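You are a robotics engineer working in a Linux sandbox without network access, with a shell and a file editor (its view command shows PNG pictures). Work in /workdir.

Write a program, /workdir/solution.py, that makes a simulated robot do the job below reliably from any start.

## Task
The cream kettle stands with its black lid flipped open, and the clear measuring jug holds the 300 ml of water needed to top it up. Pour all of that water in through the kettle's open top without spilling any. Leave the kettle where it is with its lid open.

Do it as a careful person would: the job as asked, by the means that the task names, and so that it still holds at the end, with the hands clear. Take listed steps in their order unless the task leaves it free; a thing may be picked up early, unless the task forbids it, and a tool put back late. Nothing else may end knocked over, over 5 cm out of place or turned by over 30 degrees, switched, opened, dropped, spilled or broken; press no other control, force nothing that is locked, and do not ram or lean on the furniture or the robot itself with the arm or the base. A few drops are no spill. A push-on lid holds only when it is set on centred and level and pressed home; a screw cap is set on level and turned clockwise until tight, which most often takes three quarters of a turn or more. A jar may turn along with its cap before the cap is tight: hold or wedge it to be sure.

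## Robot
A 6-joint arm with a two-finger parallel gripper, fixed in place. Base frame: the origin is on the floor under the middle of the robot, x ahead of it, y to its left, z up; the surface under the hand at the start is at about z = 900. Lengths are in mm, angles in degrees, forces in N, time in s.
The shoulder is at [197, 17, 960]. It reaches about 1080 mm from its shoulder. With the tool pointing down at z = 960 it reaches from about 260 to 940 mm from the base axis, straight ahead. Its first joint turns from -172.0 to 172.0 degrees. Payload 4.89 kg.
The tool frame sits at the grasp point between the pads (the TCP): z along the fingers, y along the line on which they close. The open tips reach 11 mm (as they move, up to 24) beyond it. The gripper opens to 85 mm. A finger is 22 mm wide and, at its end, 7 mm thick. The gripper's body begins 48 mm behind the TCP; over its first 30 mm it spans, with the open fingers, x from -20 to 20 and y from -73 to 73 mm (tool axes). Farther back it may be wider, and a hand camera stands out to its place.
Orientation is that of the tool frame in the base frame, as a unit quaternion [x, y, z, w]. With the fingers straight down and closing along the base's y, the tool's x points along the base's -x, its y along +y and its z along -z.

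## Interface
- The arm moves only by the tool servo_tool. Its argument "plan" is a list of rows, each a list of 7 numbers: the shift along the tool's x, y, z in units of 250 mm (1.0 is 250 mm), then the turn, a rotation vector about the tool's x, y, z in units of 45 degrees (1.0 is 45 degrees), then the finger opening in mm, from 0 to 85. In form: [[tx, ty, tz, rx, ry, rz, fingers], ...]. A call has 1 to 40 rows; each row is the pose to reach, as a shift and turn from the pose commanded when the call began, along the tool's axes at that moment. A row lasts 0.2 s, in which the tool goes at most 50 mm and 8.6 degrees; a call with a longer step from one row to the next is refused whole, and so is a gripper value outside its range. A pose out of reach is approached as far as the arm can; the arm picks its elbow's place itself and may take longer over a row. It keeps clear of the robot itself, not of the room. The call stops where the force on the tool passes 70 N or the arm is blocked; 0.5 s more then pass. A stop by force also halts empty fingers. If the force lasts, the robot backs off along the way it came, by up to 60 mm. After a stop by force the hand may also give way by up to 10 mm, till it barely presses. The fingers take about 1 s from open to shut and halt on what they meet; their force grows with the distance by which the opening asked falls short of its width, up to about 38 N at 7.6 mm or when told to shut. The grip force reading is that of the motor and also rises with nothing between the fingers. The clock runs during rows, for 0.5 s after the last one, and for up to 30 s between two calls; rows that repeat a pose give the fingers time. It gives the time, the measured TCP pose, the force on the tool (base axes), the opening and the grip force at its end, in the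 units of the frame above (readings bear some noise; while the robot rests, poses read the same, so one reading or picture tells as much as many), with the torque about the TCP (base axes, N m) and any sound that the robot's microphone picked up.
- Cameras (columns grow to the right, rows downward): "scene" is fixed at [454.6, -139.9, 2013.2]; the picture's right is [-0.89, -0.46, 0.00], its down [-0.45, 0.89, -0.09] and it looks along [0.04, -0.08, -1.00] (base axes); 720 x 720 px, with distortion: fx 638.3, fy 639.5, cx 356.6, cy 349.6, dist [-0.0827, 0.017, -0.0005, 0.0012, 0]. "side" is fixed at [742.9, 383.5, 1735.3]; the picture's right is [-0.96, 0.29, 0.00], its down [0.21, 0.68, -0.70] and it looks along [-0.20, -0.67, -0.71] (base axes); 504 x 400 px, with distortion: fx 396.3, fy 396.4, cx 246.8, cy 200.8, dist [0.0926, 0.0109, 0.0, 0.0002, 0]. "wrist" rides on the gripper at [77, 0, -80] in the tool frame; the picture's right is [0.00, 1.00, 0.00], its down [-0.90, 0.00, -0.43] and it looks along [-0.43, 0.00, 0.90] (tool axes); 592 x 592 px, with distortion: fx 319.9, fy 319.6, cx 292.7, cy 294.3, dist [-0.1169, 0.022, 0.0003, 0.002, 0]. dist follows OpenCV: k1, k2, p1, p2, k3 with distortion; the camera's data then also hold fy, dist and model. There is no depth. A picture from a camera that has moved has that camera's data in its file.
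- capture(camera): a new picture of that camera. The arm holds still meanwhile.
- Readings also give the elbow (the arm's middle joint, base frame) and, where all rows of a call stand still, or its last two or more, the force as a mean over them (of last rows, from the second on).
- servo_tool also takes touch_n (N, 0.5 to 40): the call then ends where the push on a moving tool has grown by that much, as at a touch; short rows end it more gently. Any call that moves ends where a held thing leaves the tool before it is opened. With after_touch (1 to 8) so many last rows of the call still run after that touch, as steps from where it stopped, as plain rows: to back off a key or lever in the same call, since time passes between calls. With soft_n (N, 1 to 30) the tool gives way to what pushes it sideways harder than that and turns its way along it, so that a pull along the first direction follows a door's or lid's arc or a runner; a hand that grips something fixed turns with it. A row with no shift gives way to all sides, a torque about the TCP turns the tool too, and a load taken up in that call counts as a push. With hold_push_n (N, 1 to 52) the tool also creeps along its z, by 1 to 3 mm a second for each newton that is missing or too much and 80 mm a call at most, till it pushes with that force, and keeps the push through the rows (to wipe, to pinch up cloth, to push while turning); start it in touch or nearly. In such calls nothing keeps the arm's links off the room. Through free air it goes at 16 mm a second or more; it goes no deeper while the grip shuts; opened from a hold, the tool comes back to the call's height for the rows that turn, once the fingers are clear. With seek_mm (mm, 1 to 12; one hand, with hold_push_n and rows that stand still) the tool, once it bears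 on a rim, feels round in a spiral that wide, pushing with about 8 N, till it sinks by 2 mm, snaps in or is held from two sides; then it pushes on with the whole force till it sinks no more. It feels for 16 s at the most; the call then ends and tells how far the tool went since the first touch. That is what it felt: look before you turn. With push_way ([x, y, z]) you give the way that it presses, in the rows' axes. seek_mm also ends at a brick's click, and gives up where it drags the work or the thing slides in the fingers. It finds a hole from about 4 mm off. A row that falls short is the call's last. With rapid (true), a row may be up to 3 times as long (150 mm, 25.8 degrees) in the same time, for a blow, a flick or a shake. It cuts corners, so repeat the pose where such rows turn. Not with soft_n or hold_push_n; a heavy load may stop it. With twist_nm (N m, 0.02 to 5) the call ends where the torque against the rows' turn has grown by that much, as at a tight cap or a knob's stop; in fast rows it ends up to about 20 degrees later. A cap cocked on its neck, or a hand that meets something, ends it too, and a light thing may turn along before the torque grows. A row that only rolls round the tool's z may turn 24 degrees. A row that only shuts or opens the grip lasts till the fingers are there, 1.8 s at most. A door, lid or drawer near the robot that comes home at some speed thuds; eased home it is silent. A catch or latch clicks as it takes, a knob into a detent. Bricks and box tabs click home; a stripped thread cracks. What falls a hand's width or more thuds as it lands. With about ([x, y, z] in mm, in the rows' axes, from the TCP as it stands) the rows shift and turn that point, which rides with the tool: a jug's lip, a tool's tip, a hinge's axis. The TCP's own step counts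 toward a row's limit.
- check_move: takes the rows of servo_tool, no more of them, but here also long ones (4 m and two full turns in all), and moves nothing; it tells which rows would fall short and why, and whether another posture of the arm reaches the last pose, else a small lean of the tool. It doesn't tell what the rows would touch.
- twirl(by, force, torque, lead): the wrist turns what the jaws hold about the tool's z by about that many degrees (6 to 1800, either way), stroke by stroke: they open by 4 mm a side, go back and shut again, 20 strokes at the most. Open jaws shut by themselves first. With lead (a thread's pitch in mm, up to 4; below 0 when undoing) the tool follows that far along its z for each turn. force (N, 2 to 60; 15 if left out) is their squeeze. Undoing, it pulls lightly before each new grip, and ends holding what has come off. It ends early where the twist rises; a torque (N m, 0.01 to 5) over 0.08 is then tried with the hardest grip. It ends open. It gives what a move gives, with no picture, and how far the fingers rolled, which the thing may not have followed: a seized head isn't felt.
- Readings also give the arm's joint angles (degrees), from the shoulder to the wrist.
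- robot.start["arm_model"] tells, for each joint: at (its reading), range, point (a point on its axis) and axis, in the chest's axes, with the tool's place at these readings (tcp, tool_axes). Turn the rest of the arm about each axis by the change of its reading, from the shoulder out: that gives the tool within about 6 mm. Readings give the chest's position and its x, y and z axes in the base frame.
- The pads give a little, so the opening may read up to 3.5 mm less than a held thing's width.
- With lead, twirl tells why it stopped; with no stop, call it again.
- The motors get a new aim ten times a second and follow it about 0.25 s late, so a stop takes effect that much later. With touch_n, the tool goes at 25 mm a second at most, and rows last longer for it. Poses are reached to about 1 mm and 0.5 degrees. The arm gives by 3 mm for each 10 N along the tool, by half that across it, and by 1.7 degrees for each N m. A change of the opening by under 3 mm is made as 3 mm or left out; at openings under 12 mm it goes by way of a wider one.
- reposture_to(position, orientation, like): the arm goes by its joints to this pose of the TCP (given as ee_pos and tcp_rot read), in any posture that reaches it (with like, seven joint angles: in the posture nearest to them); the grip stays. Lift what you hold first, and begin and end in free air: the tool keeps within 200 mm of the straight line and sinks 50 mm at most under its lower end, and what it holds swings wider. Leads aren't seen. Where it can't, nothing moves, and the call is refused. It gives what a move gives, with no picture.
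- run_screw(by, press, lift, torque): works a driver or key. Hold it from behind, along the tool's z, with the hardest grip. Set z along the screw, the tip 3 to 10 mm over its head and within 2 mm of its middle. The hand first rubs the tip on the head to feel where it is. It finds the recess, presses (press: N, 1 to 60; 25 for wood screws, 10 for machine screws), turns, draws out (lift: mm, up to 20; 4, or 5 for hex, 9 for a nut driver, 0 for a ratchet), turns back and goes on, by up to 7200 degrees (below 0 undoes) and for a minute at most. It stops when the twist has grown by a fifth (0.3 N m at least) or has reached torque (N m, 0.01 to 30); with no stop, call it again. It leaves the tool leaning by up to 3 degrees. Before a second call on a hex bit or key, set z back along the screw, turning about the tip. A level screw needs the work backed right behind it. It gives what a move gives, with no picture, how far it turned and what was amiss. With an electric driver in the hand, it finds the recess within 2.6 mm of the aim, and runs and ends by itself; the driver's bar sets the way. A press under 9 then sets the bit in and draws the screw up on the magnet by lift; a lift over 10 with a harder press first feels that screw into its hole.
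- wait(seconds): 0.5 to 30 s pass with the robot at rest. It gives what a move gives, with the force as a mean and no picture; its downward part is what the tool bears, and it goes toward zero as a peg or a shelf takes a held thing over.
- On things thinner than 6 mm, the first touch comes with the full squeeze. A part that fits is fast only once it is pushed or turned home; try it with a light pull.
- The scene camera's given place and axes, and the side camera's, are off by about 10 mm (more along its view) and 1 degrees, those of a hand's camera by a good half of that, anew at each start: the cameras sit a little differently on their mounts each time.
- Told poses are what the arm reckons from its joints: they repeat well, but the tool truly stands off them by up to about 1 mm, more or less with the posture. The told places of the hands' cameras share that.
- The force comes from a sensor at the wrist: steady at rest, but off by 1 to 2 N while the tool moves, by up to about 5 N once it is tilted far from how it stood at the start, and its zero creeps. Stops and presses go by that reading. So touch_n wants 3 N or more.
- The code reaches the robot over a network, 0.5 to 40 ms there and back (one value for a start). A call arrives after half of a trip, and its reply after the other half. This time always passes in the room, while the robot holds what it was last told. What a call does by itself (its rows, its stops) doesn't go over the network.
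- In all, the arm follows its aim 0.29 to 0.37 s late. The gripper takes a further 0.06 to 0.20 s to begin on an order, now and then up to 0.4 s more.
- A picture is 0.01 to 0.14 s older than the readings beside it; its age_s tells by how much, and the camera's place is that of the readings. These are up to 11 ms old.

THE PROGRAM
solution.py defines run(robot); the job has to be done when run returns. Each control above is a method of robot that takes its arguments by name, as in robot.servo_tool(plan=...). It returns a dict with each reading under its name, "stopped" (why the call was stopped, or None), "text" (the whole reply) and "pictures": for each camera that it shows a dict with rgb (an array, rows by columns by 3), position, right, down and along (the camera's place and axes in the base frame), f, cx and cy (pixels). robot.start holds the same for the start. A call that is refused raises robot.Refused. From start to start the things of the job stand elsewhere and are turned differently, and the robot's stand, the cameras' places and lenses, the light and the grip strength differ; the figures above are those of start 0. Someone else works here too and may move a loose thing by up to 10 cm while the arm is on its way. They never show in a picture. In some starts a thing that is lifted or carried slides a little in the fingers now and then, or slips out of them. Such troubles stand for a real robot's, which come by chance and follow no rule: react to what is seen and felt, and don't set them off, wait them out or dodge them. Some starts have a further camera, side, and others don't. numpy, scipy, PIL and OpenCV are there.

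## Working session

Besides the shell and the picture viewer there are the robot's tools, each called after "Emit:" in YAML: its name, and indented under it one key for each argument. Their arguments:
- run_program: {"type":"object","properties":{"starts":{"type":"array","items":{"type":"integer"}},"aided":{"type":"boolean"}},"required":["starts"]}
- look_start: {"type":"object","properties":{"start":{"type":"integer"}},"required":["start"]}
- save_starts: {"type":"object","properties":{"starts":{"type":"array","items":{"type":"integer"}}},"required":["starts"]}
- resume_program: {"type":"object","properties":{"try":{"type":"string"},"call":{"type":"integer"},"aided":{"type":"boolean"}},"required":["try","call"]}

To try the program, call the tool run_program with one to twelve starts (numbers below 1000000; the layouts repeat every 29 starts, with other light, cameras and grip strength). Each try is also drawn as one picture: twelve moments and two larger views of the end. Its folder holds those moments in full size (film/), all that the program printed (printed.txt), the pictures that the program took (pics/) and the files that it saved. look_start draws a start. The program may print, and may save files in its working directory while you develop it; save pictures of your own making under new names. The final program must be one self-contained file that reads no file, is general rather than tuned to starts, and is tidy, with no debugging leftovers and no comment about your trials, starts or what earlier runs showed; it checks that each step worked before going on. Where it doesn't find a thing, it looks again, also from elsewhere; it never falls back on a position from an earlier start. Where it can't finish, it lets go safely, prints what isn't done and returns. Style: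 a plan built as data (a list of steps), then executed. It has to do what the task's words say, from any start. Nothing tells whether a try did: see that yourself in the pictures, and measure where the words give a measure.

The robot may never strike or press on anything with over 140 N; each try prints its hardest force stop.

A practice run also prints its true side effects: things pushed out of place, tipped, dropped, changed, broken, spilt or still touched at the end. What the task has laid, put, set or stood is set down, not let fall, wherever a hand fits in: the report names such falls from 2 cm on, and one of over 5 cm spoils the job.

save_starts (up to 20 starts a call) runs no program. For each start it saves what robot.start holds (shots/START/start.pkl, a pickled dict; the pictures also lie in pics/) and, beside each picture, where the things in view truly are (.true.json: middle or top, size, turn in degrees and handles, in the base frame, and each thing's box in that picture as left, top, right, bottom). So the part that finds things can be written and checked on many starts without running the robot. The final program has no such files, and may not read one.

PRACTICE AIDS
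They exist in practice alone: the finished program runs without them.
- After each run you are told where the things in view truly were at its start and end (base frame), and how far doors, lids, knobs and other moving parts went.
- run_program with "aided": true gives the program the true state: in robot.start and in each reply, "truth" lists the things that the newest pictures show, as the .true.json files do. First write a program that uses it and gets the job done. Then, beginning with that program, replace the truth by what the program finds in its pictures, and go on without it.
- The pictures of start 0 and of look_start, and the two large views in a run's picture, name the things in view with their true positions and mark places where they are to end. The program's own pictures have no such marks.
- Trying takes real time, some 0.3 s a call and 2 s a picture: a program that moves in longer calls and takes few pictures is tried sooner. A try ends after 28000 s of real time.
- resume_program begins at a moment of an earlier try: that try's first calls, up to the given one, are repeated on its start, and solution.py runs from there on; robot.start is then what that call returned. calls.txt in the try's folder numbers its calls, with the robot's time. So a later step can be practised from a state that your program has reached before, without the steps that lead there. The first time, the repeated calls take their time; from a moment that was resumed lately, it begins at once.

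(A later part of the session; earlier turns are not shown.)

View /tmp/a26.png

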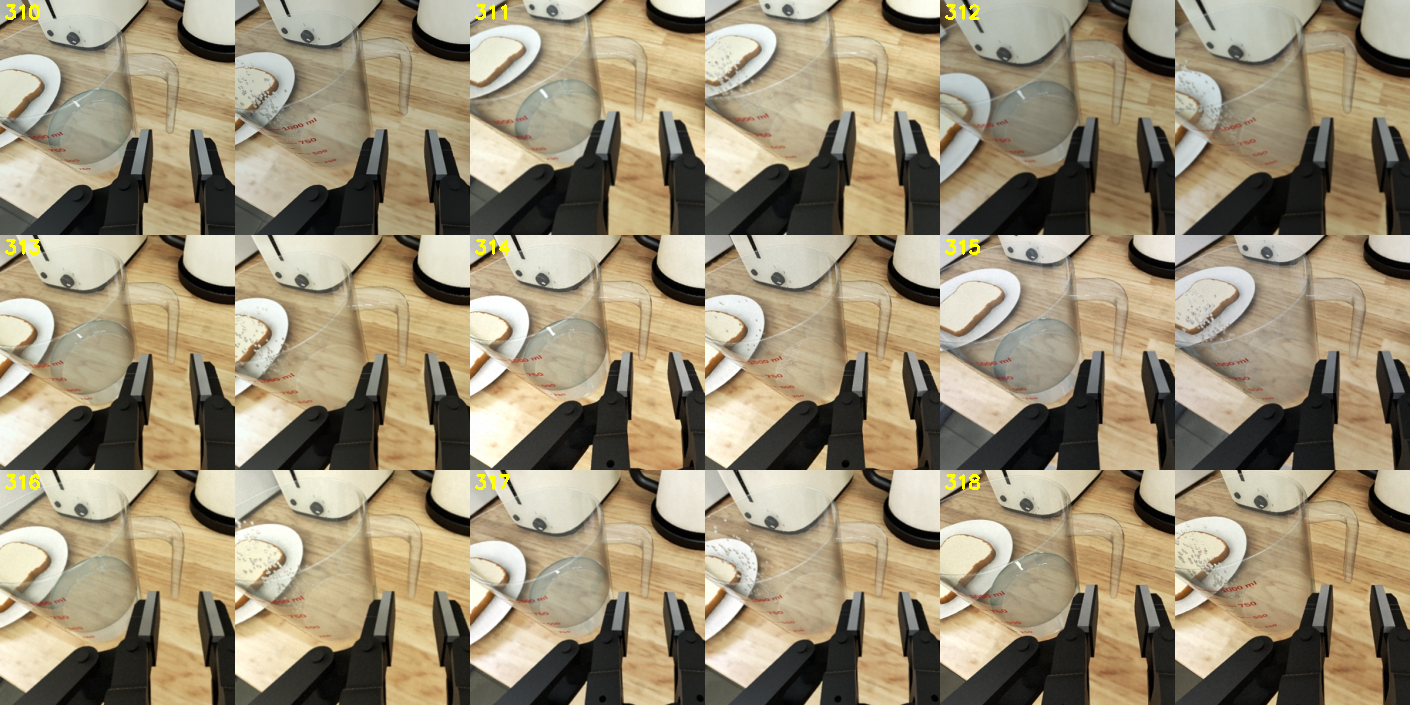

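View /tmp/a27.png

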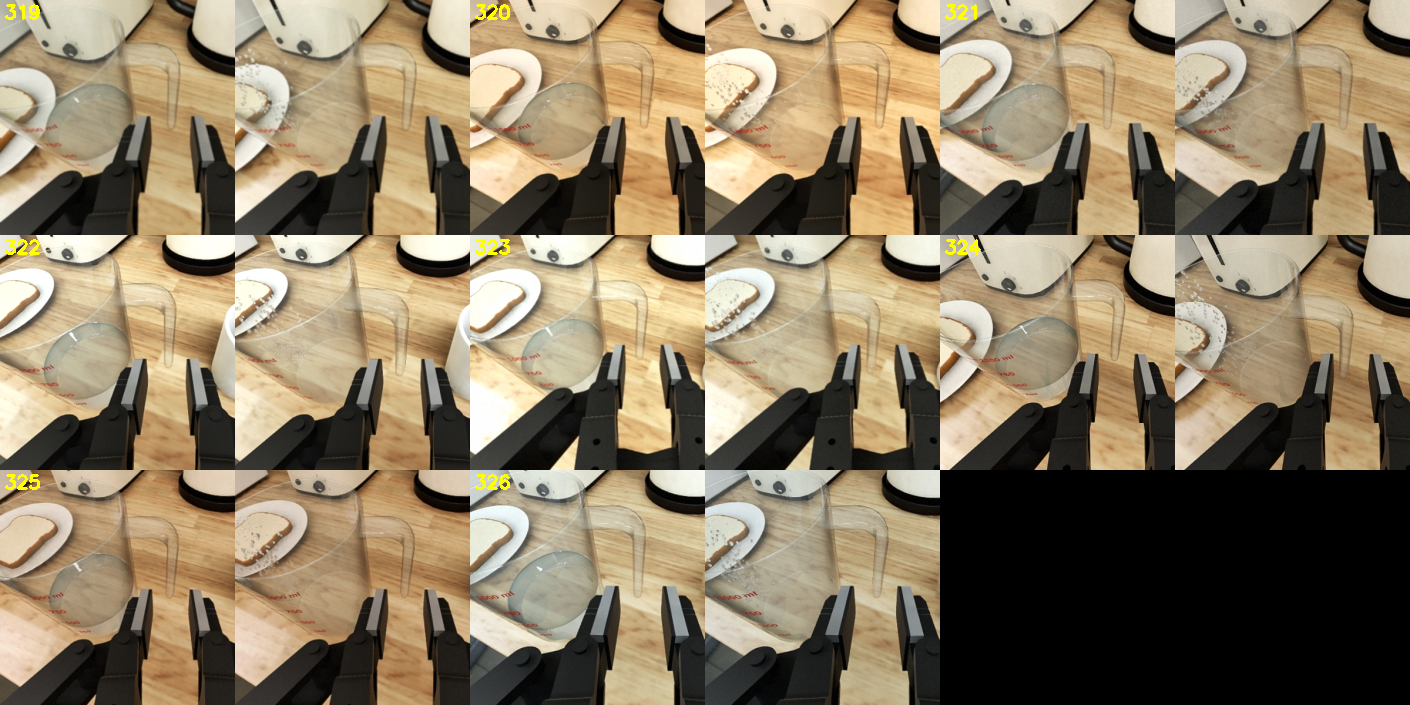

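View /workdir/runs/027_start326/film.png

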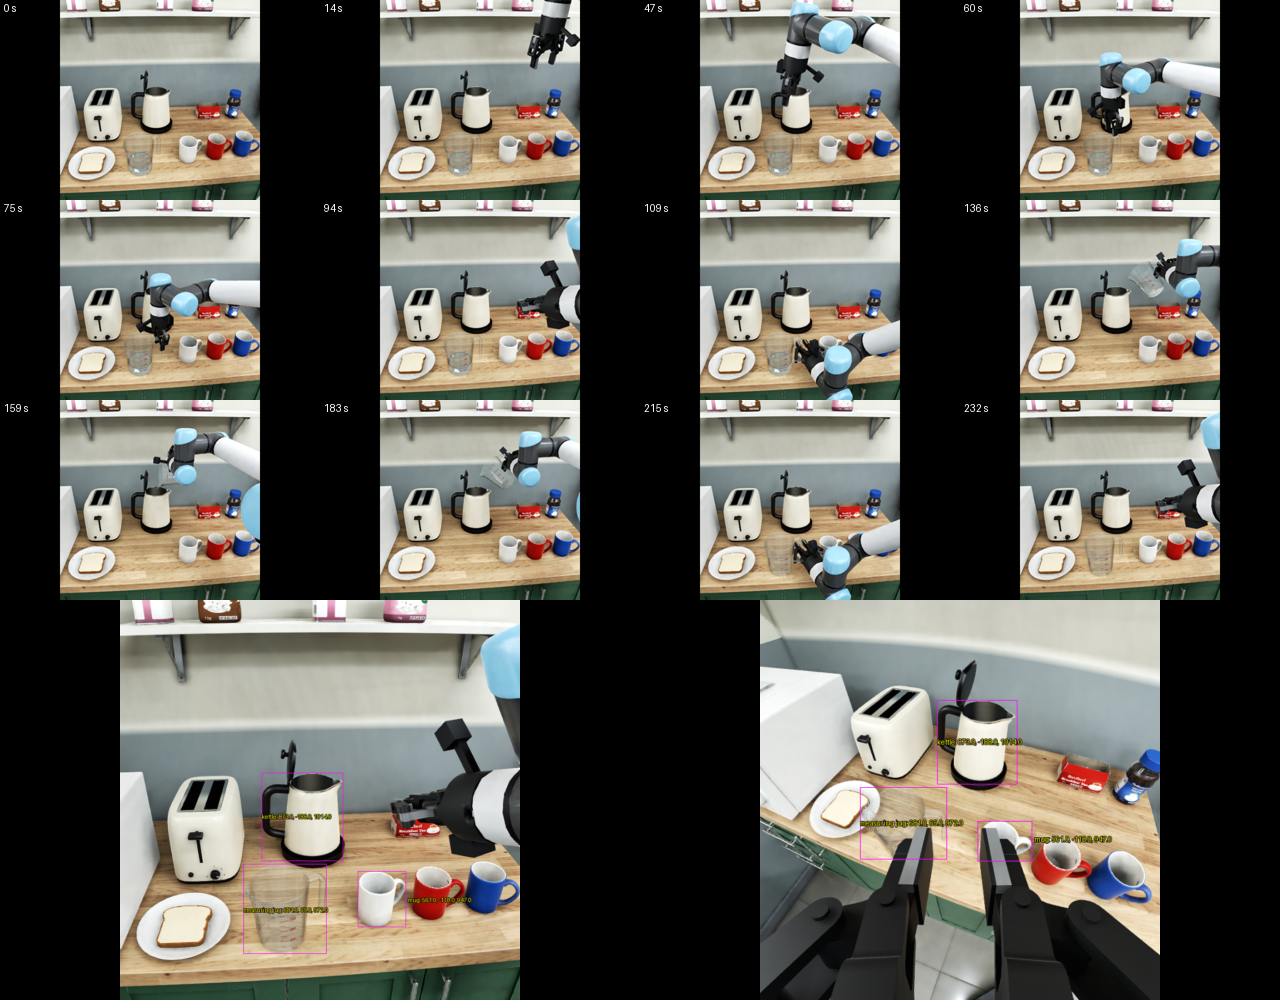

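```bash
cd /workdir && cat runs/02[567]_*/printed.txt | sed 's/kettle\.Done/kettle.\nDone/g' | sort | uniq -c; for d in runs/02[567]_*; do cmp -s $d/solution.py solution.py || echo differs $d; done; rm -rf __pycache__; python -m pyflakes solution.py 2>&1 | head; grep -n "#" solution.py | grep -i "start\b\|trial\|run \|earlier\|debug"; grep -ihc "thud\|crack\|knock" runs/02[567]_*/calls.txt | sort | uniq -c; head -5 runs/027_start326/calls.txt
```

```text
     29 Done: the water is in the kettle.
python3.13: No module named pyflakes
     29 0
1 4.8 s servo_tool
2 6.3 s reposture_to
3 9.4 s servo_tool
4 9.4 s capture
5 13.7 s servo_tool
```

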